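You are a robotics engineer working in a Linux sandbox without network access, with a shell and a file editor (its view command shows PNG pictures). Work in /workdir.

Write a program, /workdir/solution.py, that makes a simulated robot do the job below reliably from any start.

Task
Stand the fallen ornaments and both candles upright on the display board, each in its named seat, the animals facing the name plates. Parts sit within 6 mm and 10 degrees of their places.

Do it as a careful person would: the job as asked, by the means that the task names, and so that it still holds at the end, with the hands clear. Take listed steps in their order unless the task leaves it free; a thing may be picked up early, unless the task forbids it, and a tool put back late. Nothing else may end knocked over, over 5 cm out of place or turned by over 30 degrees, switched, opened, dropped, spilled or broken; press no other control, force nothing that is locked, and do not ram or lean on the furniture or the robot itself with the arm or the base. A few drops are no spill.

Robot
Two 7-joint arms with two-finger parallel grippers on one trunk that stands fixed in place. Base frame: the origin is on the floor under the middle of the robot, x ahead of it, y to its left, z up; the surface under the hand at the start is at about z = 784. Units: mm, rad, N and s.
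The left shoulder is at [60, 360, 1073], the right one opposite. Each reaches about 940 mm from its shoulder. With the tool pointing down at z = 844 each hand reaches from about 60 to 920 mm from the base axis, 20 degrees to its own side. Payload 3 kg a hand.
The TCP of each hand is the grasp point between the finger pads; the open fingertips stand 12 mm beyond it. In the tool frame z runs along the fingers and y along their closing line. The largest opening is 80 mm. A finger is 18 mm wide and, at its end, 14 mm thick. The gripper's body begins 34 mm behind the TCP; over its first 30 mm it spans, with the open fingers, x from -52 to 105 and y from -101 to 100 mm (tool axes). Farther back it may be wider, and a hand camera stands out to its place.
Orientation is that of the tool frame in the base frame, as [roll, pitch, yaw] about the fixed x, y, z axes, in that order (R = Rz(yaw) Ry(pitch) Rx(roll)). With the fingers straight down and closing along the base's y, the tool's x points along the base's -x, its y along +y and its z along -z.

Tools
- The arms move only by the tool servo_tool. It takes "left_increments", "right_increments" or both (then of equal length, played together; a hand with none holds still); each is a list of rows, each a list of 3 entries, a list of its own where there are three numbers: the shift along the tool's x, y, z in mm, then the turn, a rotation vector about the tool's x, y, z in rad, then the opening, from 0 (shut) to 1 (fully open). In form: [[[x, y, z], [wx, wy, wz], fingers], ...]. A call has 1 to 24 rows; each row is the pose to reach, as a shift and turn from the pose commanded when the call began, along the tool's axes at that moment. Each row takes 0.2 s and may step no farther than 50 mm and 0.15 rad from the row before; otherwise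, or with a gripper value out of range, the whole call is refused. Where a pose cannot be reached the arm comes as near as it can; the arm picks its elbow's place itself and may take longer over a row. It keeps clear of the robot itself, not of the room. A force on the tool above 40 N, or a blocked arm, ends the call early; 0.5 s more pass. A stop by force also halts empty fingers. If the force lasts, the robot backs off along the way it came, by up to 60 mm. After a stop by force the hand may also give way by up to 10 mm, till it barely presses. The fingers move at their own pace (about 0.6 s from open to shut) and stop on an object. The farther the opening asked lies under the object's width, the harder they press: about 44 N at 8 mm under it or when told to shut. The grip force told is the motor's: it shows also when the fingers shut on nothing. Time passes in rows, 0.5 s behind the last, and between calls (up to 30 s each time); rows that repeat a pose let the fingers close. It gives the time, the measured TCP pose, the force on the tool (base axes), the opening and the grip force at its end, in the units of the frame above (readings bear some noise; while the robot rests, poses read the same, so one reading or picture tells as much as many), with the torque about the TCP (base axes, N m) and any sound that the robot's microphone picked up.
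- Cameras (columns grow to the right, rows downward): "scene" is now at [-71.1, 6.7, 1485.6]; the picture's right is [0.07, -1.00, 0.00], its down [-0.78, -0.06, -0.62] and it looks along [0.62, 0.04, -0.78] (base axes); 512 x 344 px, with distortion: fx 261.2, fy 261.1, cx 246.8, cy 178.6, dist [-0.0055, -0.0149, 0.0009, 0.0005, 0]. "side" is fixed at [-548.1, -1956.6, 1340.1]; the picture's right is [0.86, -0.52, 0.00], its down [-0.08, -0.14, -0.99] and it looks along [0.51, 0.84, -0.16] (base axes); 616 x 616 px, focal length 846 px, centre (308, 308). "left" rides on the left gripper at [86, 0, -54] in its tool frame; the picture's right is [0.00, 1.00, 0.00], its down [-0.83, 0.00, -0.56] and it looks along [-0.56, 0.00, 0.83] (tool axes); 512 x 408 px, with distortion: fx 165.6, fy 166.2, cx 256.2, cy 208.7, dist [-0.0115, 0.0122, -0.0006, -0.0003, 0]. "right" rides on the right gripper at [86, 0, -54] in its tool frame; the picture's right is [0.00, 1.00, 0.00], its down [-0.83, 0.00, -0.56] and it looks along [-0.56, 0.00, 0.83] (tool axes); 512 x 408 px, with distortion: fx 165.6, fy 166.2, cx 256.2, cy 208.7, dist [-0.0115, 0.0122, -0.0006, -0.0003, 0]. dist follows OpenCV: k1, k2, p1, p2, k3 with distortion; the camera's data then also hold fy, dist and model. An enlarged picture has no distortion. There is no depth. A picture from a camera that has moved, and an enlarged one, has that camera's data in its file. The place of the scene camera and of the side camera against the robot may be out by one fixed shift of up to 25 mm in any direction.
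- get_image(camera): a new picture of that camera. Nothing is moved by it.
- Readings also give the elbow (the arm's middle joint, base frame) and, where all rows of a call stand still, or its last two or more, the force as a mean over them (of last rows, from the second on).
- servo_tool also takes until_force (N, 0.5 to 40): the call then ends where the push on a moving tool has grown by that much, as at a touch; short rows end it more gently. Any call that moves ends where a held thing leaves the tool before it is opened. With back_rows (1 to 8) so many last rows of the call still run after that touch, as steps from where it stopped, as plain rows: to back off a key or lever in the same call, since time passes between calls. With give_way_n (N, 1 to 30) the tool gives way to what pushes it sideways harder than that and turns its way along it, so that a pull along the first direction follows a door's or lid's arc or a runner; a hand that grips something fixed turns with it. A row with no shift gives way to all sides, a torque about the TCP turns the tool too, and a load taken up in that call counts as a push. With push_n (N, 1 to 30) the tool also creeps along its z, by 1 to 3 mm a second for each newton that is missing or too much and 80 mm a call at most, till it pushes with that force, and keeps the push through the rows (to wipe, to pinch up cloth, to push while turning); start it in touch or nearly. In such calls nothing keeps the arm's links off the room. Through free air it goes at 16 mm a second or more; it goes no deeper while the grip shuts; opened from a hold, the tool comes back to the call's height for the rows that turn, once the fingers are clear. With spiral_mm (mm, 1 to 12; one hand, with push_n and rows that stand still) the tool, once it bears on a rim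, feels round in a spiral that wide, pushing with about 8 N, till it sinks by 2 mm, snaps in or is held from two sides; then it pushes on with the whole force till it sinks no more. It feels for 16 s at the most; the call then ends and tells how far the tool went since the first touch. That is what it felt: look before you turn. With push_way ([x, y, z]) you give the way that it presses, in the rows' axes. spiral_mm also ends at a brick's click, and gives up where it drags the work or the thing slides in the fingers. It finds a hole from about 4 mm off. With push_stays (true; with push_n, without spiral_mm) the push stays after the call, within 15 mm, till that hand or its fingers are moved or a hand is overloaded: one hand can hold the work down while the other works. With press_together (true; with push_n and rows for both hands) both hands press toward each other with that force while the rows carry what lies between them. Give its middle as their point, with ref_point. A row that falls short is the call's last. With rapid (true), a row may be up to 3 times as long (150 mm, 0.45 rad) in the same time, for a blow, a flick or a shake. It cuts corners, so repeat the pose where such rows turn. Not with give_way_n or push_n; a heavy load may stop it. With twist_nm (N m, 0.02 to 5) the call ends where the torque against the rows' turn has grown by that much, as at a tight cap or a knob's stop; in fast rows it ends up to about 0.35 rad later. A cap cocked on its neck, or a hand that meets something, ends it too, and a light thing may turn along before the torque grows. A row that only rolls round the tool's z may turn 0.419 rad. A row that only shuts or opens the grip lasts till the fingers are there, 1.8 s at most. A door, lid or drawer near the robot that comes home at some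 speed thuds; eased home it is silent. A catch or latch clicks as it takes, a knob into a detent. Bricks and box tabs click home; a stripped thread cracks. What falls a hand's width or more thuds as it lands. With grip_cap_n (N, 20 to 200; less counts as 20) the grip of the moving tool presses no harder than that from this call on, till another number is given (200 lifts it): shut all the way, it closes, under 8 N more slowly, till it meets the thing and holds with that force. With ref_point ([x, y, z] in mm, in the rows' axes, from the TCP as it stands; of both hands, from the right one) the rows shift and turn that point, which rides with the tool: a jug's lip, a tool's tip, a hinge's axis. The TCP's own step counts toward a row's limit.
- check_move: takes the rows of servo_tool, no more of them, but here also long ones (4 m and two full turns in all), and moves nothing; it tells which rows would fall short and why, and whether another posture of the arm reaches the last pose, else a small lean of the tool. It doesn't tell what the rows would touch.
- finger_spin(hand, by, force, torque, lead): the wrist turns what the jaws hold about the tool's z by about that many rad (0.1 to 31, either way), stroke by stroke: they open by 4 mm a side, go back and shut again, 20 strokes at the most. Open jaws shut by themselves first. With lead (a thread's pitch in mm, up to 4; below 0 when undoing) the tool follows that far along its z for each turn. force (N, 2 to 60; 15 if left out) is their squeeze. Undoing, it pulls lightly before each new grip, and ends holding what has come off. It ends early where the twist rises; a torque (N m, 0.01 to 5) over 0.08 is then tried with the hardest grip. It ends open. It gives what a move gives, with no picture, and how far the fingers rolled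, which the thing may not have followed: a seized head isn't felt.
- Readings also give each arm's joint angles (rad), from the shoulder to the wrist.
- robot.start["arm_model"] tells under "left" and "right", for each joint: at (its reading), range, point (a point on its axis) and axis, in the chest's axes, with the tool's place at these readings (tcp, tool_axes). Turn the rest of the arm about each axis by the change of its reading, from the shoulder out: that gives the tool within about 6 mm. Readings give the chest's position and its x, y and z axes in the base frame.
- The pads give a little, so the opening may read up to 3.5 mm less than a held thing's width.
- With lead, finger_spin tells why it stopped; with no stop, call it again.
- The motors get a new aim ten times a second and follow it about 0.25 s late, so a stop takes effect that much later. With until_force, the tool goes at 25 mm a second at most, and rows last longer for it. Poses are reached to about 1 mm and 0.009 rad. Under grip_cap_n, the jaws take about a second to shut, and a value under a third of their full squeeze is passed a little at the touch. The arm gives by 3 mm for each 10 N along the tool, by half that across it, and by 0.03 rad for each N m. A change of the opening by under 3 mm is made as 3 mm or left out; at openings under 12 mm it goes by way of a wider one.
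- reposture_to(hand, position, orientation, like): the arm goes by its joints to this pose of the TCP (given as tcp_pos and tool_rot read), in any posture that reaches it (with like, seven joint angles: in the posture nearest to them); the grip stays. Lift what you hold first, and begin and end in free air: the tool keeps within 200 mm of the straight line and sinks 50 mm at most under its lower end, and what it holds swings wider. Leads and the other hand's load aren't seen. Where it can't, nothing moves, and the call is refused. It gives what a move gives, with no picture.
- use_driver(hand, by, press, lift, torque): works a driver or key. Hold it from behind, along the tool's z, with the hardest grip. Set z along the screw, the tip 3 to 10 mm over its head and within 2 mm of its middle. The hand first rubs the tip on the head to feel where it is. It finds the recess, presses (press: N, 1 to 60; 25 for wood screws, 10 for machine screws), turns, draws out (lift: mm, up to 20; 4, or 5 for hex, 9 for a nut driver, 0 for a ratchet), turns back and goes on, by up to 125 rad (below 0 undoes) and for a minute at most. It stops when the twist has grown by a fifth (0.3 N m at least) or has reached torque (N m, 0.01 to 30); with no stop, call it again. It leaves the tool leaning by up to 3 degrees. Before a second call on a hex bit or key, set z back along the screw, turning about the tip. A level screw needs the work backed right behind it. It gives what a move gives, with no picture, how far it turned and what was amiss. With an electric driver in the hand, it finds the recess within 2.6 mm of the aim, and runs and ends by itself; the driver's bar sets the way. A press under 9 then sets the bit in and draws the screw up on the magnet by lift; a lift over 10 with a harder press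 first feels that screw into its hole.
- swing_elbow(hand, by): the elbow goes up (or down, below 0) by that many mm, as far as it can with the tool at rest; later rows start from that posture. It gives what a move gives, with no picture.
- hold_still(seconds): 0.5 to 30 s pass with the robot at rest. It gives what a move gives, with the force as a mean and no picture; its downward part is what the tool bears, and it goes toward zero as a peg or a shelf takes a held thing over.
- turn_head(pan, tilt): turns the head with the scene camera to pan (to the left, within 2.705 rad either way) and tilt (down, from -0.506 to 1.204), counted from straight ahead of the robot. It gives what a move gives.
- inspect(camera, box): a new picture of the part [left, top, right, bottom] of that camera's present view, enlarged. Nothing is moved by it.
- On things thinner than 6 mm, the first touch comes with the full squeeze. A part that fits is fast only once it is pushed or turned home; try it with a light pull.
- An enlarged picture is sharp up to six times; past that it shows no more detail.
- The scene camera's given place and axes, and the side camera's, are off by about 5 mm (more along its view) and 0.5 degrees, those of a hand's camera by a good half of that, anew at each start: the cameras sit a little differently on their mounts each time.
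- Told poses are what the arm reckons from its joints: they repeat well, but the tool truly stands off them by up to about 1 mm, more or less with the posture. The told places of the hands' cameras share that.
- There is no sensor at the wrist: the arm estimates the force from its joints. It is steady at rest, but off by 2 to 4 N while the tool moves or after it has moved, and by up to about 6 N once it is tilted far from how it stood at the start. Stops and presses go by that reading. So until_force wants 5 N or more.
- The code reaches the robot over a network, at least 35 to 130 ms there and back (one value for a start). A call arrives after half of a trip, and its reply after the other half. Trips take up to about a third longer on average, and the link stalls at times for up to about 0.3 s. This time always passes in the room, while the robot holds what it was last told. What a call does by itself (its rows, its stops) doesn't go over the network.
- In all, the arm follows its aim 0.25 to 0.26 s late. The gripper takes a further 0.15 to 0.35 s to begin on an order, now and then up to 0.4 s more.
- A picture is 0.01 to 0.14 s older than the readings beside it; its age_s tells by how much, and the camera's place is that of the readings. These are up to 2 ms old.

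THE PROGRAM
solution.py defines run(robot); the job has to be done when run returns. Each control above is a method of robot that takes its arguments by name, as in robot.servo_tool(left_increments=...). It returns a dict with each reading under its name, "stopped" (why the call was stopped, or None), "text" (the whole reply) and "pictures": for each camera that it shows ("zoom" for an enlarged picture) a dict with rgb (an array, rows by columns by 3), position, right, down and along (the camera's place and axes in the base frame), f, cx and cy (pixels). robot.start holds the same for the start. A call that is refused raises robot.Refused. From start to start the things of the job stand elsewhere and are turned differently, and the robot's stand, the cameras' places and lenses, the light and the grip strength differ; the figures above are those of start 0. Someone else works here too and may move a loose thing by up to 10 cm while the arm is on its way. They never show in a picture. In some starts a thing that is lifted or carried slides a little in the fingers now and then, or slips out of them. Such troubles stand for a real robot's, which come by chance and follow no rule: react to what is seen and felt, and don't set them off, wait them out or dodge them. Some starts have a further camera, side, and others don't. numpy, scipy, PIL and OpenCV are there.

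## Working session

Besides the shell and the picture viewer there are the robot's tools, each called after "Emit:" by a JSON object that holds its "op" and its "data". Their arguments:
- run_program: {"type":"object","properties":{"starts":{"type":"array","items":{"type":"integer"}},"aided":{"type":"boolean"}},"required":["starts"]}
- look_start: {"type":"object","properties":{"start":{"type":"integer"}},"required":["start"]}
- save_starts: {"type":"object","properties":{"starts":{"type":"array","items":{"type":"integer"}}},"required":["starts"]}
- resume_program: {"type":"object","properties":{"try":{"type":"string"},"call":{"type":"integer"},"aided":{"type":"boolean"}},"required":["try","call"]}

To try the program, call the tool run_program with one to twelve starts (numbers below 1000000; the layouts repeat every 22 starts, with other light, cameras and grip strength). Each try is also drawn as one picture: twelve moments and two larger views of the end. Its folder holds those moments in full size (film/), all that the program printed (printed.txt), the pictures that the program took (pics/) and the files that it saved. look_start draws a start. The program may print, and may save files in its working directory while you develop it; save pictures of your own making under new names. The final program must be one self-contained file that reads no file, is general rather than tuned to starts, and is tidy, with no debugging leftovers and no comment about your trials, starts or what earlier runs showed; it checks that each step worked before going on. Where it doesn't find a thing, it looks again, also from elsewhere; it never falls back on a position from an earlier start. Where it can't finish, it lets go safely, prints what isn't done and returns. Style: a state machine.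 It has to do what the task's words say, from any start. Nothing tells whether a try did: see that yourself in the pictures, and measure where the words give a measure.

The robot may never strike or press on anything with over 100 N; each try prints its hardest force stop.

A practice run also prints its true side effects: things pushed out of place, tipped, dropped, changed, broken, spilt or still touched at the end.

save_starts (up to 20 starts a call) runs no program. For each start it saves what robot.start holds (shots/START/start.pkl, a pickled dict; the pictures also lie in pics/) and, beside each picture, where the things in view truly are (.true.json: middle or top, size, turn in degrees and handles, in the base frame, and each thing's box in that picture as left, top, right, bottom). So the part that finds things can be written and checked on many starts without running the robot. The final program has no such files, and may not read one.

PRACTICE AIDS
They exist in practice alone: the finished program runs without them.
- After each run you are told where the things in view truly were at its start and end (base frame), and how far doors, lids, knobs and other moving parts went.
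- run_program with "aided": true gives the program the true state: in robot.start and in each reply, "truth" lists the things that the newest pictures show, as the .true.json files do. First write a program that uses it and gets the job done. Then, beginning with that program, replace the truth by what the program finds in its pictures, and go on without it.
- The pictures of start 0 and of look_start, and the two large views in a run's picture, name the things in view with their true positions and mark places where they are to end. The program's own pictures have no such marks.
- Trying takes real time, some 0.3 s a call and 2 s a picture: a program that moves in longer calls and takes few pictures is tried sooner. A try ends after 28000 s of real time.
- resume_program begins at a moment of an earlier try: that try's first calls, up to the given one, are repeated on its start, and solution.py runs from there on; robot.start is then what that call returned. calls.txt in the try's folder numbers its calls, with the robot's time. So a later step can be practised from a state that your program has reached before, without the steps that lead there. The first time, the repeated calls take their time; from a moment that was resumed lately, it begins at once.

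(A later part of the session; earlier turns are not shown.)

```bash
cd /workdir; cat > dev/resume.py <<'E'

# ---- development: rebuild the job from a recorded view
import glob
class Proxy:
    def __init__(s,robot,n): s.r=robot; s.start=pickle.load(open(f'/workdir/shots/{n}/start.pkl','rb'))
    def __getattr__(s,k): return getattr(s.r,k)
def restore(robot,run,view,load=None):
    d=pickle.load(open(f'/workdir/runs/{run}/rec.pkl','rb')); r=d['views'][view]
    j=Job(Proxy(robot,int(run.split('start')[1]))); c=j.cell; c.readings.update(robot.start); j.aligned=True
    c.board,c.freshener=d['board'],r['freshener']
    for n,k in c.cameras.items(): k.error,k.cast=d['errors'][n],d['casts'][n]
    for t,(_,p),s in zip(c.things,r['things'],r['seats']): t.pose=p; t.seat=None if s is None else SEATS[s]
    for n,h in c.hands.items():
        h.fingers=min(1,h.width/80); tool,w,_,name,lp=r['hands'][n]
        if name and load is not False:
            h.load=j.thing=next(t for t in c.things if t.name==name and t.pose is None); h.grasp=Grasp(inverse(lp)@tool,w+2); h.fingers=0.; h.load.picked_at=lp; j.purposes=('seat',)
    return j
def go(j,state):
    while state:
        try: state=state()
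        except Trouble as e:
            print(f"{state.__name__}: {e}"); j.troubles+=1
            if j.thing: j.thing.setbacks+=1
            state=j.recover if j.troubles<6 else j.finish
E
cat > /tmp/probe.py <<'E'
def run(robot):
    j=restore(robot,'026_start8',155); c=j.cell; h=c.hands['right']; w=c.cameras['left']; seat=SEATS[-1]; TAG[0]='probe flowers'
    place=nearest(seat.poses(c.board),h.load_pose); S=c.board@pose(None,seat.centre-Z*6)
    try:
        _ml(h,w)
        for dx,dy in [(0,0),(0,2),(0,4),(0,-2),(0,-4),(2,0),(-2,0),(2,2),(-2,2),(4,0),(-4,0),(0,0)]:
            for z in (16,10):
                h.settle(shifted(place@h.grasp.tool,(dx,dy,z))); measure_load(h,w)
            est=six(inverse(S)@h.load_pose@pose(turn(Z,90))); mid=truth_of(c,'flowers',S[:3,3])['centre']-S[:3,3]; t0=h.tool
            h.feel(shifted(h.tool,-Z*14),2); down=t0[2,3]-h.tool[2,3]
            tq=h.reading('wrist_torque'); measure_load(h,w)
            log('PROBE',dx,dy,'est',est.round(1),'mid',mid.round(1),'down',round(down,1),'mid after',(truth_of(c,'flowers',S[:3,3])['centre']-S[:3,3]).round(1),tq)
            h.line(shifted(h.tool,Z*(down+4)),4); measure_load(h,w)
    finally: dump(c)
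E
tools/build.sh dev/record.py dev/trace.py dev/resume.py /tmp/probe.py
```

```text
2400 /workdir/solution.py
```

Emit:
{"op": "resume_program", "data": {"try": "026_start8", "call": 488, "aided": true}}

```text
start 8: the program ran to its end; ended at 1029 s after 208 calls; force stops 0; side effects: flower pot is still touched; picture: runs/027_start8/film.png
truly, at the start (base frame, mm): room spray bottle middle [673.0, 205.0, 806.0], turned -86.0 degrees; toy panda middle [670.0, 90.0, 807.0], turned -3.0 degrees; toy rhino middle [668.0, -28.0, 809.0], turned -172.0 degrees; gold candle middle [800.0, 203.0, 809.0], turned -98.0 degrees; gold candle middle [798.0, 73.0, 815.0], turned -65.0 degrees; toy lion middle [672.0, 317.0, 803.0], turned 5.0 degrees; toy tiger middle [870.0, -36.0, 801.0], turned 157.0 degrees; artificial flower pot middle [763.0, -225.0, 877.0], turned -104.0 degrees; lighter trigger middle [472.0, 893.0, 794.0], slid to -0.0 (shut 0.0, open 7.0); candle snuffer middle [537.0, 708.0, 802.0], turned -88.0 degrees; gas lighter middle [475.0, 862.0, 794.0], turned -90.0 degrees; display board middle [518.0, 65.0, 792.0], turned -90.0 degrees
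truly, at the end (base frame, mm): room spray bottle middle [528.0, 354.0, 849.0], turned -3.0 degrees; toy panda middle [511.0, 272.0, 823.0], turned 178.0 degrees; toy rhino middle [511.0, 189.0, 823.0], turned 178.0 degrees; gold candle middle [519.0, 22.0, 826.0], turned -55.0 degrees; gold candle middle [521.0, 107.0, 826.0], turned -56.0 degrees; toy lion middle [509.0, -58.0, 826.0], turned 178.0 degrees; toy tiger middle [509.0, -135.0, 825.0], turned 178.0 degrees; artificial flower pot middle [488.0, -188.0, 973.0], turned 178.0 degrees; display board middle [509.0, 65.0, 792.0], turned -91.0 degrees; flat tray middle [670.0, 147.0, 788.0], turned -91.0 degrees; socket switch middle [941.0, 53.0, 854.0], turned to -6.0 degrees (shut -6.0, open 6.0)
truly, parts that move: lighter trigger slides from 0 (shut) to 7 (open) mm: -0 at the start, -0 to -0 on the way, -0 at the end; small spray bottle trigger turns from 0 (shut) to 20 (open) degrees: -0 at the start, -0 to -0 on the way, -0 at the end; air freshener lid turns from 0 (shut) to 92 (open) degrees: -0 at the start, -0 to -0 on the way, -0 at the end; socket switch turns from -6 (shut) to 6 (open) degrees: -6 at the start, -6 to -6 on the way, -6 at the end
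```

```bash
cd /workdir; grep PROBE runs/027_start8/log.txt | sed 's/  */ /g'; python3 - <<'E'
import pickle,numpy as np
for run in ('026_start8','027_start8'):
    d=pickle.load(open(f'/workdir/runs/{run}/rec.pkl','rb')); last=None
    for i,r in enumerate(d['views']):
        for t in r['truth'] or ():
            if 'board' in t['name'] and (t['centre'],t['yaw'])!=last: last=(t['centre'],t['yaw']); print(run,i,r['tag'],last)
E
```

```text
PROBE 0 0 est [ 7.2 -2.7 7.5 -0.1 -6.9 -5.5] mid [-47.8 47.7 165.9] down 0.6 mid after [-48.8 48.7 163.9] [-0.16, -0.46, -0.26]
PROBE 0 2 est [ 0.5 1.9 10.4 0.1 -0.6 -0.4] mid [-42.8 44.7 174.9] down 3.2 mid after [-41.8 47.7 170.9] [-0.1, -0.59, -0.1]
PROBE 0 4 est [-0.4 4.6 10.1 0.2 0.7 0.2] mid [-40.8 46.7 175.9] down 1.6 mid after [-40.8 48.7 172.9] [-0.05, -0.58, 0.04]
PROBE 0 -2 est [ 0.3 -2.1 9.8 -0. 0.5 0.9] mid [-40.8 40.7 174.9] down 2.4 mid after [-41.8 41.7 171.9] [0.08, -0.53, -0.1]
PROBE 0 -4 est [ 0.7 -3.5 10.8 0.1 -0.5 -0.1] mid [-42.8 39.7 175.9] down 2.8 mid after [-40.8 43.7 170.9] [-0.04, -0.47, -0.03]
PROBE 2 0 est [ 1.7 -0.6 10.6 0. 0.1 0.3] mid [-39.8 42.7 175.9] down 1.4 mid after [-39.8 46.7 172.9] [-0.06, -0.5, -0.27]
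PROBE -2 0 est [-2.3 0.6 11.1 -0.1 0.1 0.1] mid [-43.8 43.7 175.9] down 0.5 mid after [-43.8 44.7 174.9] [-0.02, -0.58, 0.13]
PROBE 2 2 est [ 2.5 1.6 11.1 -0.2 -0.5 -0.7] mid [-38.8 45.7 175.9] down -0.2 mid after [-39.8 46.7 175.9] [-0.11, -0.51, -0.16]
PROBE -2 2 est [-1.1 2. 11.2 -0.5 -0.8 -0.6] mid [-43.8 45.7 175.9] down 1.5 mid after [-44.8 47.7 172.9] [0.01, -0.36, 0.01]
PROBE 4 0 est [ 3.8 0.5 10.7 -0.2 -0. 0.1] mid [-36.8 44.7 174.9] down 1.6 mid after [-37.8 48.7 171.9] [-0.18, -0.58, 0.14]
PROBE -4 0 est [-3.7 -0.4 11. -0.3 -0.4 -0.2] mid [-45.8 42.7 175.9] down 0.0 mid after [-44.8 43.7 175.9] [-0.11, -0.46, 0.07]
PROBE 0 0 est [ 0.5 -0.1 11.2 0.1 -0.2 -0.1] mid [-40.8 43.7 175.9] down 1.2 mid after [-40.8 46.7 172.9] [0.0, -0.5, -0.11]
026_start8 0 align  ([518.0, 65.0, 792.0], -90.0)
026_start8 153 pass_on flowers ([509.0, 66.0, 792.0], -92.0)
026_start8 159 place flowers ([509.0, 66.0, 792.0], -91.0)
026_start8 210 place flowers ([509.0, 67.0, 792.0], -92.0)
026_start8 273 place candle ([509.0, 67.0, 792.0], -91.0)
027_start8 0 probe flowers ([509.0, 66.0, 792.0], -91.0)
027_start8 4 probe flowers ([509.0, 65.0, 792.0], -91.0)
```

```bash
cd /workdir; python3 - <<'E'
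import pickle,numpy as np
d=pickle.load(open(f'/workdir/runs/026_start8/rec.pkl','rb'))
for i,r in list(enumerate(d['views']))[143:156]:
    print(i,r['cam'],r['tag'],round(r['time']),[(t['name'][-6:],t['centre'],t['yaw']) for t in r['truth'] or () if 'board' in t['name'] or 'tiger' in t['name']],{n:h[0][:3,3].round().tolist() for n,h in r['hands'].items()})
E
grep -n -A14 "^choose  *call 45\|^choose.* view 150" runs/026_start8/log.txt | cut -c1-170 | head -24; sed -n 452,476p runs/026_start8/calls.txt | tr '\n' ';'
```

```text
143 right place tiger 762 [(' tiger', [521.0, -135.0, 840.0], -180.0), (' board', [518.0, 65.0, 792.0], -90.0)] {'left': [533.0, -135.0, 850.0], 'right': [563.0, -354.0, 933.0]}
144 left place tiger 762 [(' tiger', [521.0, -135.0, 840.0], -180.0), (' board', [518.0, 65.0, 792.0], -90.0)] {'left': [533.0, -135.0, 850.0], 'right': [563.0, -354.0, 933.0]}
145 right place tiger 769 [(' tiger', [521.0, -135.0, 825.0], 180.0), (' board', [518.0, 65.0, 792.0], -90.0)] {'left': [533.0, -135.0, 835.0], 'right': [563.0, -354.0, 933.0]}
146 left place tiger 769 [(' tiger', [521.0, -135.0, 825.0], 180.0), (' board', [518.0, 65.0, 792.0], -90.0)] {'left': [533.0, -135.0, 835.0], 'right': [563.0, -354.0, 933.0]}
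147 right place tiger 774 [(' tiger', [521.0, -135.0, 825.0], 180.0), (' board', [518.0, 65.0, 792.0], -90.0)] {'left': [556.0, -123.0, 900.0], 'right': [563.0, -354.0, 933.0]}
148 left place tiger 774 [(' tiger', [521.0, -135.0, 825.0], 180.0), (' board', [518.0, 65.0, 792.0], -90.0)] {'left': [556.0, -123.0, 900.0], 'right': [563.0, -354.0, 933.0]}
149 scene survey tiger 785 [(' tiger', [521.0, -135.0, 825.0], 180.0)] {'left': [310.0, 420.0, 1080.0], 'right': [310.0, -420.0, 1080.0]}
150 scene choose  785 [(' tiger', [521.0, -135.0, 825.0], 180.0)] {'left': [310.0, 420.0, 1080.0], 'right': [310.0, -420.0, 1080.0]}
151 right choose  788 [(' tiger', [521.0, -135.0, 825.0], 180.0), (' board', [518.0, 65.0, 792.0], -90.0)] {'left': [310.0, 420.0, 1080.0], 'right': [595.0, -293.0, 1032.0]}
152 left pick flowers 801 [(' tiger', [521.0, -135.0, 825.0], 180.0), (' board', [518.0, 65.0, 792.0], -90.0)] {'left': [625.0, -204.0, 893.0], 'right': [310.0, -420.0, 1080.0]}
153 right pass_on flowers 830 [(' tiger', [507.0, -133.0, 825.0], 178.0), (' board', [509.0, 66.0, 792.0], -92.0)] {'left': [385.0, 18.0, 971.0], 'right': [385.0, -86.0, 946.0]}
154 left pass_on flowers 830 [(' tiger', [507.0, -133.0, 825.0], 178.0), (' board', [509.0, 66.0, 792.0], -92.0)] {'left': [385.0, 18.0, 971.0], 'right': [385.0, -86.0, 946.0]}
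155 left place flowers 855 [(' tiger', [507.0, -133.0, 825.0], 178.0), (' board', [509.0, 66.0, 792.0], -92.0)] {'left': [639.0, -42.0, 946.0], 'right': [528.0, -251.0, 902.0]}
247:choose  call 459 view 150 t 785 real 825
248-   locate flowers [151, 150] [0.91 0.57] moved [1.59 3.69] err[-103.1   66.5  -62. ] tilt 84/84 yaw -1/-104.0
249-   plan flowers left pass cost 9.9 [ 666. -214.  837.  178.   36.  165.] at [-19.   0.  64.] lean 120 w 72
250-pick flowers call 462 view 152 t 788 real 831
251-   locate flowers [152, 151, 150] [0.88 0.51 0.45] moved [2.59 1.47] err[-104.6   68.1  -60.6] tilt 84/84 yaw -14/-104.0
252-   grip off [-0.  -0.3 -0.1  0.3  0.3  0. ] force [1.5, -0.7, 2.6]
253-   grip 70.3 72.4 41.7 [1.6, -1.2, 2.3]
254-lift flowers call 470 view 153 t 809 real 844
255-route flowers call 473 view 153 t 815 real 853
256-   plan flowers left pass_on cost 4.8 [385.  18. 972.   0.  80. -90.] at [19. -0. 64.] lean 80 w 72
257-pass_on flowers call 473 view 153 t 815 real 854
258-   load flowers [153, 154] [0.59 0.44] moved [ 1.1  2.2  2.1  1.  -8.4 -2.7] err[  40.9  -28.9 -129.4] tilt 12/7 yaw -92/-180.0 w 70.3 0.2s
259-   grip off [-0.3 -0.2  0.7 -0.1  0.   0.1] force [1.0, -0.1, -0.4]
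260-   grip 69.2 71.7 41.6 [-1.7, 0.0, 0.1]
261-route flowers call 485 view 155 t 846 real 888
452 774.3 s inspect;453 774.5 s inspect;454 779.6 s reposture_to;455 781.8 s reposture_to;456 784.7 s reposture_to;457 784.8 s inspect;458 785.6 s inspect;459 788.4 s reposture_to;460 788.5 s inspect;461 794.8 s reposture_to;462 796.0 s servo_tool;463 799.6 s reposture_to;464 801.4 s reposture_to;465 801.5 s inspect;466 804.4 s servo_tool;467 807.4 s servo_tool;468 809.1 s servo_tool;469 811.8 s servo_tool;470 812.6 s servo_tool;471 815.3 s servo_tool;472 818.7 s reposture_to;473 822.5 s reposture_to;474 826.5 s reposture_to;475 829.7 s reposture_to;476 829.8 s inspect;
```

```bash
cd /workdir; cat > /tmp/probe.py <<'E'
def run(robot):
    j=restore(robot,'026_start8',152); c=j.cell; h=c.hands['left']; pot=c.things[-1]; j.thing=pot; j.purposes=WAYS_TO_SEAT
    inner=Cell.call
    def spy(s,control,**a):
        r=inner(s,control,**a)
        if control!='inspect':
            T={}
            for cam in ('left','right'):
                for t in robot.get_image(camera=cam)['truth']: T[t['name']]=t
            log('SPY',control,six(h.tool).round(),h.joints,r['left_contact_force'],[(t['centre'],t['yaw'],t['tilt']) for n,t in T.items() if 'board' in n or 'flower' in n or 'tiger' in n])
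        return r
    Cell.call=spy
    try:
        j.views=[]; j.reach=plan_pick(c,pot,WAYS_TO_SEAT); j.pick(); j.lift(); j.route(); j.reach.hand.travel(j.reach.joints[-1],j.reach.goal)
    finally: dump(c)
E
tools/build.sh dev/record.py dev/trace.py dev/resume.py /tmp/probe.py
```

```text
2401 /workdir/solution.py
```

Emit:
{"op": "resume_program", "data": {"try": "026_start8", "call": 465, "aided": true}}

```text
start 8: the program ran to its end; ended at 828 s after 31 calls; force stops 0; side effects: flower pot is still touched; picture: runs/028_start8/film.png
truly, at the start (base frame, mm): room spray bottle middle [673.0, 205.0, 806.0], turned -86.0 degrees; toy panda middle [670.0, 90.0, 807.0], turned -3.0 degrees; toy rhino middle [668.0, -28.0, 809.0], turned -172.0 degrees; gold candle middle [800.0, 203.0, 809.0], turned -98.0 degrees; gold candle middle [798.0, 73.0, 815.0], turned -65.0 degrees; toy lion middle [672.0, 317.0, 803.0], turned 5.0 degrees; toy tiger middle [870.0, -36.0, 801.0], turned 157.0 degrees; artificial flower pot middle [763.0, -225.0, 877.0], turned -104.0 degrees; lighter trigger middle [472.0, 893.0, 794.0], slid to -0.0 (shut 0.0, open 7.0); candle snuffer middle [537.0, 708.0, 802.0], turned -88.0 degrees; gas lighter middle [475.0, 862.0, 794.0], turned -90.0 degrees; display board middle [518.0, 65.0, 792.0], turned -90.0 degrees
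truly, at the end (base frame, mm): room spray bottle middle [528.0, 354.0, 849.0], turned -3.0 degrees; toy panda middle [511.0, 272.0, 823.0], turned 178.0 degrees; toy rhino middle [511.0, 189.0, 823.0], turned 178.0 degrees; gold candle middle [518.0, 23.0, 826.0], turned -55.0 degrees; gold candle middle [521.0, 108.0, 826.0], turned -56.0 degrees; toy lion middle [509.0, -58.0, 826.0], turned 178.0 degrees; toy tiger middle [508.0, -135.0, 825.0], turned 178.0 degrees; artificial flower pot middle [345.0, 30.0, 1074.0], turned 180.0 degrees; display board middle [509.0, 66.0, 792.0], turned -92.0 degrees; flat tray middle [670.0, 147.0, 788.0], turned -91.0 degrees
truly, parts that move: lighter trigger slides from 0 (shut) to 7 (open) mm: -0 at the start, -0 to -0 on the way, -0 at the end; small spray bottle trigger turns from 0 (shut) to 20 (open) degrees: -0 at the start, -0 to -0 on the way, -0 at the end; air freshener lid turns from 0 (shut) to 92 (open) degrees: -0 at the start, -0 to -0 on the way, -0 at the end; socket switch turns from -6 (shut) to 6 (open) degrees: -6 at the start, -6 to -6 on the way, -6 at the end
```

```bash
cd /workdir; cut -c1-260 runs/028_start8/log.txt | sed 's/  */ /g; s/\.0//g'
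```

```text
pick flowers call 0 view 0 t 799 real 678
SPY reposture_to [ 625. -206. 893. 178. 36. 165.] [ 0.95 0.82 -0.2 1.48 -0.61 0.39 1.12] [0.8, -1.5, 2.9] [([522, -136, 825], 180, 0), ([748, -275, 877], -104, 84), ([518, 65, 792], -90, 0)]
 locate flowers [0] [0.89] moved [2.71 1.53] err[-104.6 68.3 -60.7] tilt 84/84 yaw -15/-104
SPY servo_tool [ 638. -204. 874. -180. 36. 166.] [ 0.92 0.88 -0.18 1.43 -0.59 0.36 1.11] [2.4, -3.2, 4.7] [([522, -136, 825], 180, 0), ([748, -275, 877], -104, 84), ([518, 65, 792], -90, 0)]
SPY servo_tool [ 664. -212. 837. -180. 36. 166.] [ 0.87 13 -0.16 1.26 -0.56 0.37 15] [1.3, -1.6, 3.9] [([522, -136, 825], 180, 0), ([748, -275, 877], -104, 84), ([518, 65, 792], -90, 0)]
 grip off [ 0.1 -0.3 0.5 0.2 0. 0.1] force [1.3, -1.6, 3.9]
SPY servo_tool [ 665. -213. 837. -180. 36. 166.] [ 0.87 13 -0.15 1.25 -0.55 0.38 15] [0.4, -2.1, 4.1] [([522, -136, 825], 180, 0), ([749, -276, 876], -104, 84), ([518, 65, 792], -90, 0)]
 grip 70.3 72.4 42.3 [0.4, -2.1, 4.1]
lift flowers call 5 view 1 t 810 real 690
SPY servo_tool [ 626. -201. 865. -180. 37. 166.] [ 0.96 0.87 -0.23 1.49 -0.61 0.31 1.16] [9.1, -1.4, 1] [([516, -135, 825], 179, 0), ([699, -260, 923], -103, 70), ([514, 65, 792], -91, 0)]
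SPY servo_tool [ 619. -202. 857. -180. 36. 166.] [ 0.96 0.87 -0.22 1.5 -0.61 0.31 1.15] [8.6, -2.9, 0.4] [([508, -135, 825], 178, 0), ([693, -262, 914], -104, 71), ([509, 66, 792], -92, 0)]
SPY servo_tool [ 621. -201. 857. 180. 36. 165.] [ 0.95 0.87 -0.21 1.5 -0.6 0.32 1.13] [2.8, -3, -0.3] [([508, -135, 825], 178, 0), ([694, -262, 914], -104, 71), ([509, 66, 792], -92, 0)]
SPY servo_tool [ 621. -201. 908. 180. 35. 165.] [ 0.94 0.78 -0.18 1.52 -0.58 0.38 18] [1.4, -2.1, -2.3] [([508, -135, 825], 178, 0), ([695, -262, 964], -104, 71), ([509, 66, 792], -92, 0)]
route flowers call 9 view 1 t 819 real 707
 plan flowers left pass_on cost 4.8 [385. 17. 972. 0. 80. -90.] at [19. -0. 64.] lean 80 w 72
SPY reposture_to [ 444. -42. 1062. -152. 7. 124.] [ 0.66 07 0. 24 0.55 1.15 -0.61] [2.3, -2.8, -3.3] [([508, -135, 825], 178, 0), ([469, -146, 1088], -149, 98), ([509, 66, 792], -92, 0)]
SPY reposture_to [386. 18. 972. -0. 80. -91.] [ 0.34 0.2 05 2.67 1.98 1.62 -2.88] [-1.4, -3.8, -1.5] [([508, -135, 825], 178, 0), ([345, 30, 1074], 180, 7), ([509, 66, 792], -92, 0)]
```

```bash
cd /workdir && wc -l src/*.py && cat src/10_geometry.py src/30_arm.py
```

```text
   159 src/10_geometry.py
   158 src/30_arm.py
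   278 src/35_shapes.py
    43 src/36_room.py
   231 src/40_hand.py
   152 src/50_camera.py
    94 src/52_board.py
   181 src/54_finder.py
    81 src/60_cell.py
    92 src/62_reach.py
    76 src/64_survey.py
   160 src/66_search.py
   244 src/70_plans.py
   159 src/80_skills.py
   164 src/90_job.py
  2272 total
import functools
import itertools
import math

import cv2
import numpy as np
from scipy import ndimage
from scipy.sparse.csgraph import dijkstra
from scipy.spatial.distance import cdist
from scipy.spatial.transform import Rotation


class Trouble(Exception):
    """A step did not work; the state machine recovers and looks again."""


class Refusal(Trouble):
    """The robot would not do a call, and nothing has moved."""


# ------------------------------------------------------------------ geometry

DEG = math.pi / 180
X, Y, Z = np.eye(3)
HANDS = ("left", "right")


def unit(v):
    v = np.asarray(v, float)
    return v / np.linalg.norm(v, axis=-1, keepdims=True)


def turn(axis, degrees):
    return Rotation.from_rotvec(np.asarray(axis, float) * degrees * DEG).as_matrix()


def rotvec(matrix):
    return Rotation.from_matrix(matrix).as_rotvec()


def pose(rotation=None, position=(0, 0, 0)):
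    result = np.eye(4)
    if rotation is not None:
        result[:3, :3] = rotation
    result[:3, 3] = position
    return result


def inverse(frame):
    return np.linalg.inv(frame)


def apply(frames, points):
    """Points (n, 3) or one point through one frame or a stack of frames."""
    points = np.asarray(points, float)
    moved = np.atleast_2d(points) @ np.swapaxes(frames[..., :3, :3], -1, -2) + frames[..., None, :3, 3]
    return moved[..., 0, :] if points.ndim == 1 else moved


def shifted(frame, shift):
    """The frame moved along the base axes."""
    return pose(None, shift) @ frame


def backed(tool, distance):
    """The tool drawn back along its fingers."""
    return tool @ pose(None, (0, 0, -distance))


def twist(change):
    """A small motion from a shift and a rotation vector."""
    return pose(Rotation.from_rotvec(change[3:]).as_matrix(), change[:3])


def difference(a, b, at=(0, 0, 0)):
    """Distance in mm (of the point 'at') and angle in degrees between two frames."""
    angle = np.linalg.norm(rotvec(a[:3, :3].T @ b[:3, :3])) / DEG
    return float(np.linalg.norm(apply(a, at) - apply(b, at))), float(angle)


def departs(a, b, distance, angle, at=(0, 0, 0)):
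    return np.greater(difference(a, b, at), (distance, angle)).any()


def nearest(frames, frame):
    return min(frames, key=lambda one: difference(one, frame)[1])


def tool_pose(position, approach, closing):
    z = unit(approach)
    y = unit(closing - z * np.dot(closing, z))
    return pose(np.column_stack([np.cross(y, z), y, z]), position)


def looking(eye, target):
    """A frame at the eye whose z points at the target."""
    sight = unit(target - eye)
    return tool_pose(eye, sight, np.eye(3)[np.abs(sight).argmin()])


def hanging(position, yaw=0, lean=0):
    """The tool pointing down, turned about the vertical and leant toward its camera."""
    return pose(turn(Z, yaw) @ turn(Y, 180 - lean), position)


class Boxes:
    """Oriented boxes, each given as (frame, lower corner, upper corner)."""

    def __init__(self, boxes):
        self.boxes = [(frame, np.array(low, float), np.array(high, float)) for frame, low, high in boxes]
        self.axes = np.hstack([frame[:3, :3] for frame, _, _ in self.boxes])
        self.offset = np.hstack([apply(frame, (low + high) / 2) @ frame[:3, :3] for frame, low, high in self.boxes])
        self.half = np.array([(high - low) / 2 for _, low, high in self.boxes])

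    def distance(self, points):
        """Signed distance of each point to the nearest box."""
        out = np.abs(points @ self.axes - self.offset).reshape(points.shape[:-1] + self.half.shape) - self.half
        deepest = np.maximum(np.maximum(out[..., 0], out[..., 1]), out[..., 2])
        out = np.maximum(out, 0)
        return (np.sqrt(np.einsum("...i,...i->...", out, out)) + np.minimum(deepest, 0)).min(-1)

    def cut(self, eye, points, grow):
        """Whether a box, grown a little, lies between the eye and each point."""
        start = (eye @ self.axes - self.offset).reshape(self.half.shape)
        way = ((points - eye) @ self.axes).reshape((-1,) + self.half.shape)
        way[way == 0] = 1e-9
        middle, spread = -start / way, (self.half + grow) / np.abs(way)
        enter, leave = (middle - spread).max(2), (middle + spread).min(2)
        return ((enter < leave) & (enter > 0) & (enter < 1.02)).any(1)

    def edge_points(self, spacing):
        points = []
        for frame, low, high in self.boxes:
            counts = np.ceil((high - low) / spacing).astype(int) + 1
            grid = np.array(list(itertools.product(*map(np.linspace, low, high, counts))))
            points.append(apply(frame, grid[((grid == low) | (grid == high)).sum(1) >= 2]))
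        return np.vstack(points)

    def moved(self, frame):
        return [(frame @ own, low, high) for own, low, high in self.boxes]


def move_balls(frames, balls):
    centres = apply(frames, balls[:, :3])
    return np.concatenate([centres, np.broadcast_to(balls[:, 3:], centres.shape[:-1] + (1,))], -1)


def screened(eye, points, balls):
    """Whether a ball lies between the eye and each point."""
    centres, ranges = balls[:, :3] - eye, np.linalg.norm(points - eye, axis=1, keepdims=True)
    along = ((points - eye) / ranges) @ centres.T
    return (((centres ** 2).sum(1) - along ** 2 < (balls[:, 3] + 1) ** 2) & (along > 0) & (along < ranges)).any(1)


def ball_gaps(moving, fixed):
    """Least gap between each set of moving balls (n, k, 4) and the fixed balls (m, 4)."""
    flat = moving.reshape(-1, 4)
    gaps = (cdist(flat[:, :3], fixed[:, :3]) - fixed[:, 3]).min(1) - flat[:, 3]
    return gaps.reshape(moving.shape[:2]).min(1)


# ------------------------------------------------------- the robot's own body

OPENING = 80.0
PAD_MIDDLE, FINGERTIP = 3.0, 12.0
WRIST_BALLS = np.array([(0, 0, -135, 46), (0, 0, -175, 46), (0, 0, -210, 47), (42, 55, -140, 30),
                        (42, -55, -140, 30), (0, 80, -120, 16), (0, -80, -120, 16)], float)


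class Gripper:
    """The hand's outline in its tool frame, for one opening."""

    known = {}

    def __init__(self, opening):
        half, same = opening / 2, np.eye(4)
        fingers = [(side, low, high) for side in (same, pose(turn(Z, 180))) for low, high in (
            ((-9, half, -7), (9, half + 14, FINGERTIP)),
            ((-10, half + 3, -15), (10, half + 20, -7)),
            ((-10.5, half + 3, -34), (10.5, half + 26.5, -15)))]
        palm = [(same, (-20, -101, -46), (20, 101, -34))]
        body = [(same, (-25, -102, -114), (25, 102, -46)),
                (same, (-53, -16, -84), (-25, 16, -41)),
                (pose(turn(Y, -34), (90.5, 0, -64.5)), (-12.5, -16, -16), (12.5, 16, 16)),
                (pose(turn(Y, -21), (52, 0, -82)), (-30, -7, -7), (30, 7, 7))]
        self.in_view = Boxes(fingers + palm)
        self.boxes = Boxes(fingers + palm + body)
        self.points = np.pad(self.boxes.edge_points(26), ((0, 0), (0, 1)))
        self.fine_points = np.pad(self.boxes.edge_points(6), ((0, 0), (0, 1)))

    @classmethod
    def at(cls, opening):
        opening = round(float(np.clip(opening, 0, OPENING)))
        if opening not in cls.known:
            cls.known[opening] = cls(opening)
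        return cls.known[opening]


class Obstacles:
    """Boxes and balls that a hand, its arm and its load have to keep clear of."""

    def __init__(self, boxes, balls):
        self.boxes = Boxes(boxes)
        self.balls = np.vstack(list(balls) + [[(0, 0, -1e4, 0)]])

    def near(self, balls, reach=60):
        centres, radii = balls[..., :3].reshape(-1, 3), balls[..., 3:].reshape(-1, 1)
        low, high = (centres - radii).min(0) - reach, (centres + radii).max(0) + reach
        inside = ((self.balls[:, :3] + self.balls[:, 3:] > low) & (self.balls[:, :3] - self.balls[:, 3:] < high)).all(1)
        inside[-1] = True
        return self.balls[inside]

    def hide(self, eye, points):
        return screened(eye, points, self.balls) | self.boxes.cut(eye, points, 0)

    def ball_gap(self, balls):
        """Clearance of each set of balls (n, k, 4)."""
        to_boxes = (self.boxes.distance(balls[..., :3]) - balls[..., 3]).min(1)
        return np.minimum(to_boxes, ball_gaps(balls, self.near(balls)))

    def hand_gap(self, tools, opening):
        """Clearance of the gripper and its wrist at each tool pose (n, 4, 4)."""
        gripper = Gripper.at(opening)
        points = move_balls(tools, gripper.points)
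        near = self.near(points)
        to_balls = (gripper.boxes.distance(apply(inverse(tools), near[:, :3])) - near[:, 3]).min(1)
        to_boxes = self.boxes.distance(points[..., :3]).min(1)
        return np.minimum(np.minimum(to_balls, to_boxes), self.ball_gap(move_balls(tools, WRIST_BALLS)))


class Arm:
    """Kinematics and rough outline of one arm, from the robot's arm model."""

    REST = np.array([0, -0.3, 0, 2.2, 0, 1.2, -0.4])
    STIFFNESS = np.array([0.05, 0.1, 0.6, 0, 0.15, 0, 0.02])
    ELBOW_STRETCHED = 0.64

    def __init__(self, model, chest):
        self.at = np.array(model["at"])
        self.low, self.high = np.array(model["range"]).T
        self.low[3] = self.ELBOW_STRETCHED
        self.points = apply(chest, model["point"])
        self.axes = unit(model["axis"]) @ chest[:3, :3].T
        self.tool = chest @ pose(Rotation.from_matrix(np.array(model["tool_axes"]).T).as_matrix(), model["tcp"])
        self.cross = np.array([np.cross(np.eye(3), axis) for axis in self.axes])
        self.shoulder = self.points[1]
        self.column = np.array([(*(self.shoulder - Z * drop), radius)
                                for drop, radius in ((0, 125), (110, 70), (190, 75), (270, 100))])
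        upper, elbow, wrist = self.points[2], self.points[3], self.points[4]
        back = self.axes[4] * np.sign(self.axes[4] @ (elbow - wrist))
        inward = -self.axes[5] * np.sign(self.shoulder[1])
        balls = [(2, self.shoulder + (upper - self.shoulder) * t, 66) for t in (0.45, 0.75)]
        balls += [(3, elbow + self.axes[3] * side, 62) for side in (-50, 50)]
        balls += [(4, wrist + back * along + inward * side, radius) for along, side, radius in (
            (330, 0, 62), (270, 0, 60), (215, 15, 60), (165, 60, 50), (115, 82, 44), (65, 88, 46),
            (0, 78, 55), (0, 30, 56), (0, 0, 54))]
        self.link = np.array([link for link, _, _ in balls])
        self.balls = np.array([(*centre, radius) for _, centre, radius in balls])

    def links(self, joints):
        """Motion of each link from the model's posture: (n, 7, 4, 4) for joints (n, 7)."""
        angle = (joints - self.at)[..., None, None]
        steps = np.zeros(joints.shape + (4, 4))
        steps[..., :3, :3] = np.eye(3) + np.sin(angle) * self.cross + (1 - np.cos(angle)) * (self.cross @ self.cross)
        steps[..., :3, 3] = self.points - np.einsum("nkij,kj->nki", steps[..., :3, :3], self.points)
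        steps[..., 3, 3] = 1
        for k in range(1, 7):
            steps[:, k] = steps[:, k - 1] @ steps[:, k]
        return steps

    def outline(self, joints):
        """Tool poses and the balls of the links."""
        links = self.links(joints)
        own = links[:, self.link]
        balls = np.tile(self.balls, (len(joints), 1, 1))
        balls[..., :3] = np.einsum("nkij,kj->nki", own[..., :3, :3], self.balls[:, :3]) + own[..., :3, 3]
        return links[:, 6] @ self.tool, balls

    def refine(self, tools, joints, rounds, relax):
        """Damped least squares from the given joints; returns the joints and which of them arrived."""
        joints = joints.copy()
        for k in range(rounds):
            links = self.links(joints)
            now = links[:, 6] @ self.tool
            error = np.hstack([(tools[:, :3, 3] - now[:, :3, 3]) / 300,
                               rotvec(tools[:, :3, :3] @ np.swapaxes(now[:, :3, :3], 1, 2))])
            axes = np.einsum("nkij,kj->nki", links[..., :3, :3], self.axes)
            points = np.einsum("nkij,kj->nki", links[..., :3, :3], self.points) + links[..., :3, 3]
            jacobian = np.concatenate([np.cross(axes, now[:, None, :3, 3] - points) / 300, axes], 2)
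            pull = np.zeros_like(joints)
            if relax and k < rounds - 6:
                pull = 0.6 * self.STIFFNESS * (self.REST - joints)
                pull += np.maximum(0, self.low + 0.4 - joints) - np.maximum(0, joints - self.high + 0.4)
            rest = error - np.einsum("nki,nk->ni", jacobian, pull)
            solved = np.linalg.solve(np.swapaxes(jacobian, 1, 2) @ jacobian + 1e-3 * np.eye(6), rest[..., None])
            step = pull + (jacobian @ solved)[..., 0]
            step *= np.minimum(1, 0.5 / np.maximum(np.abs(step).max(1, keepdims=True), 1e-9))
            joints = np.clip(joints + step, self.low + 0.08, self.high - 0.08)
        return joints, np.linalg.norm(error, axis=1) < 0.003

    def postures(self, tools):
        """Several postures for each tool pose (n, k, 7) and their costs (n, k), infinite where there is none."""
        seeds = np.array([(0, 0.1, 0, 2.0, q5, 1.2, q7) for q5 in (-1.2, 1.2) for q7 in (-2.6, -0.8, 1.0)])
        seeds = np.tile(seeds, (len(tools), 1, 1))
        wrist = apply(tools, (0, 0, -200)) - self.shoulder
        seeds[..., 0] = np.arctan2(wrist[:, 1], wrist[:, 0])[:, None] * self.axes[0, 2]
        joints, found = self.refine(np.repeat(tools, seeds.shape[1], 0), seeds.reshape(-1, 7), 32, True)
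        return joints.reshape(seeds.shape), np.where(found, self.awkwardness(joints), np.inf).reshape(seeds.shape[:2])

    def awkwardness(self, joints):
        slack = np.minimum(joints - self.low, self.high - joints)
        return (self.STIFFNESS * (joints - self.REST) ** 2 + 20 * np.maximum(0, 0.4 - slack) ** 2).sum(-1)

    def follow(self, joints, tools):
        """Joints along a run of tool poses, or None where the arm cannot follow."""
        path, found = self.refine(tools, np.tile(joints, (len(tools), 1)), 14, False)
        return path if found.all() else None
```

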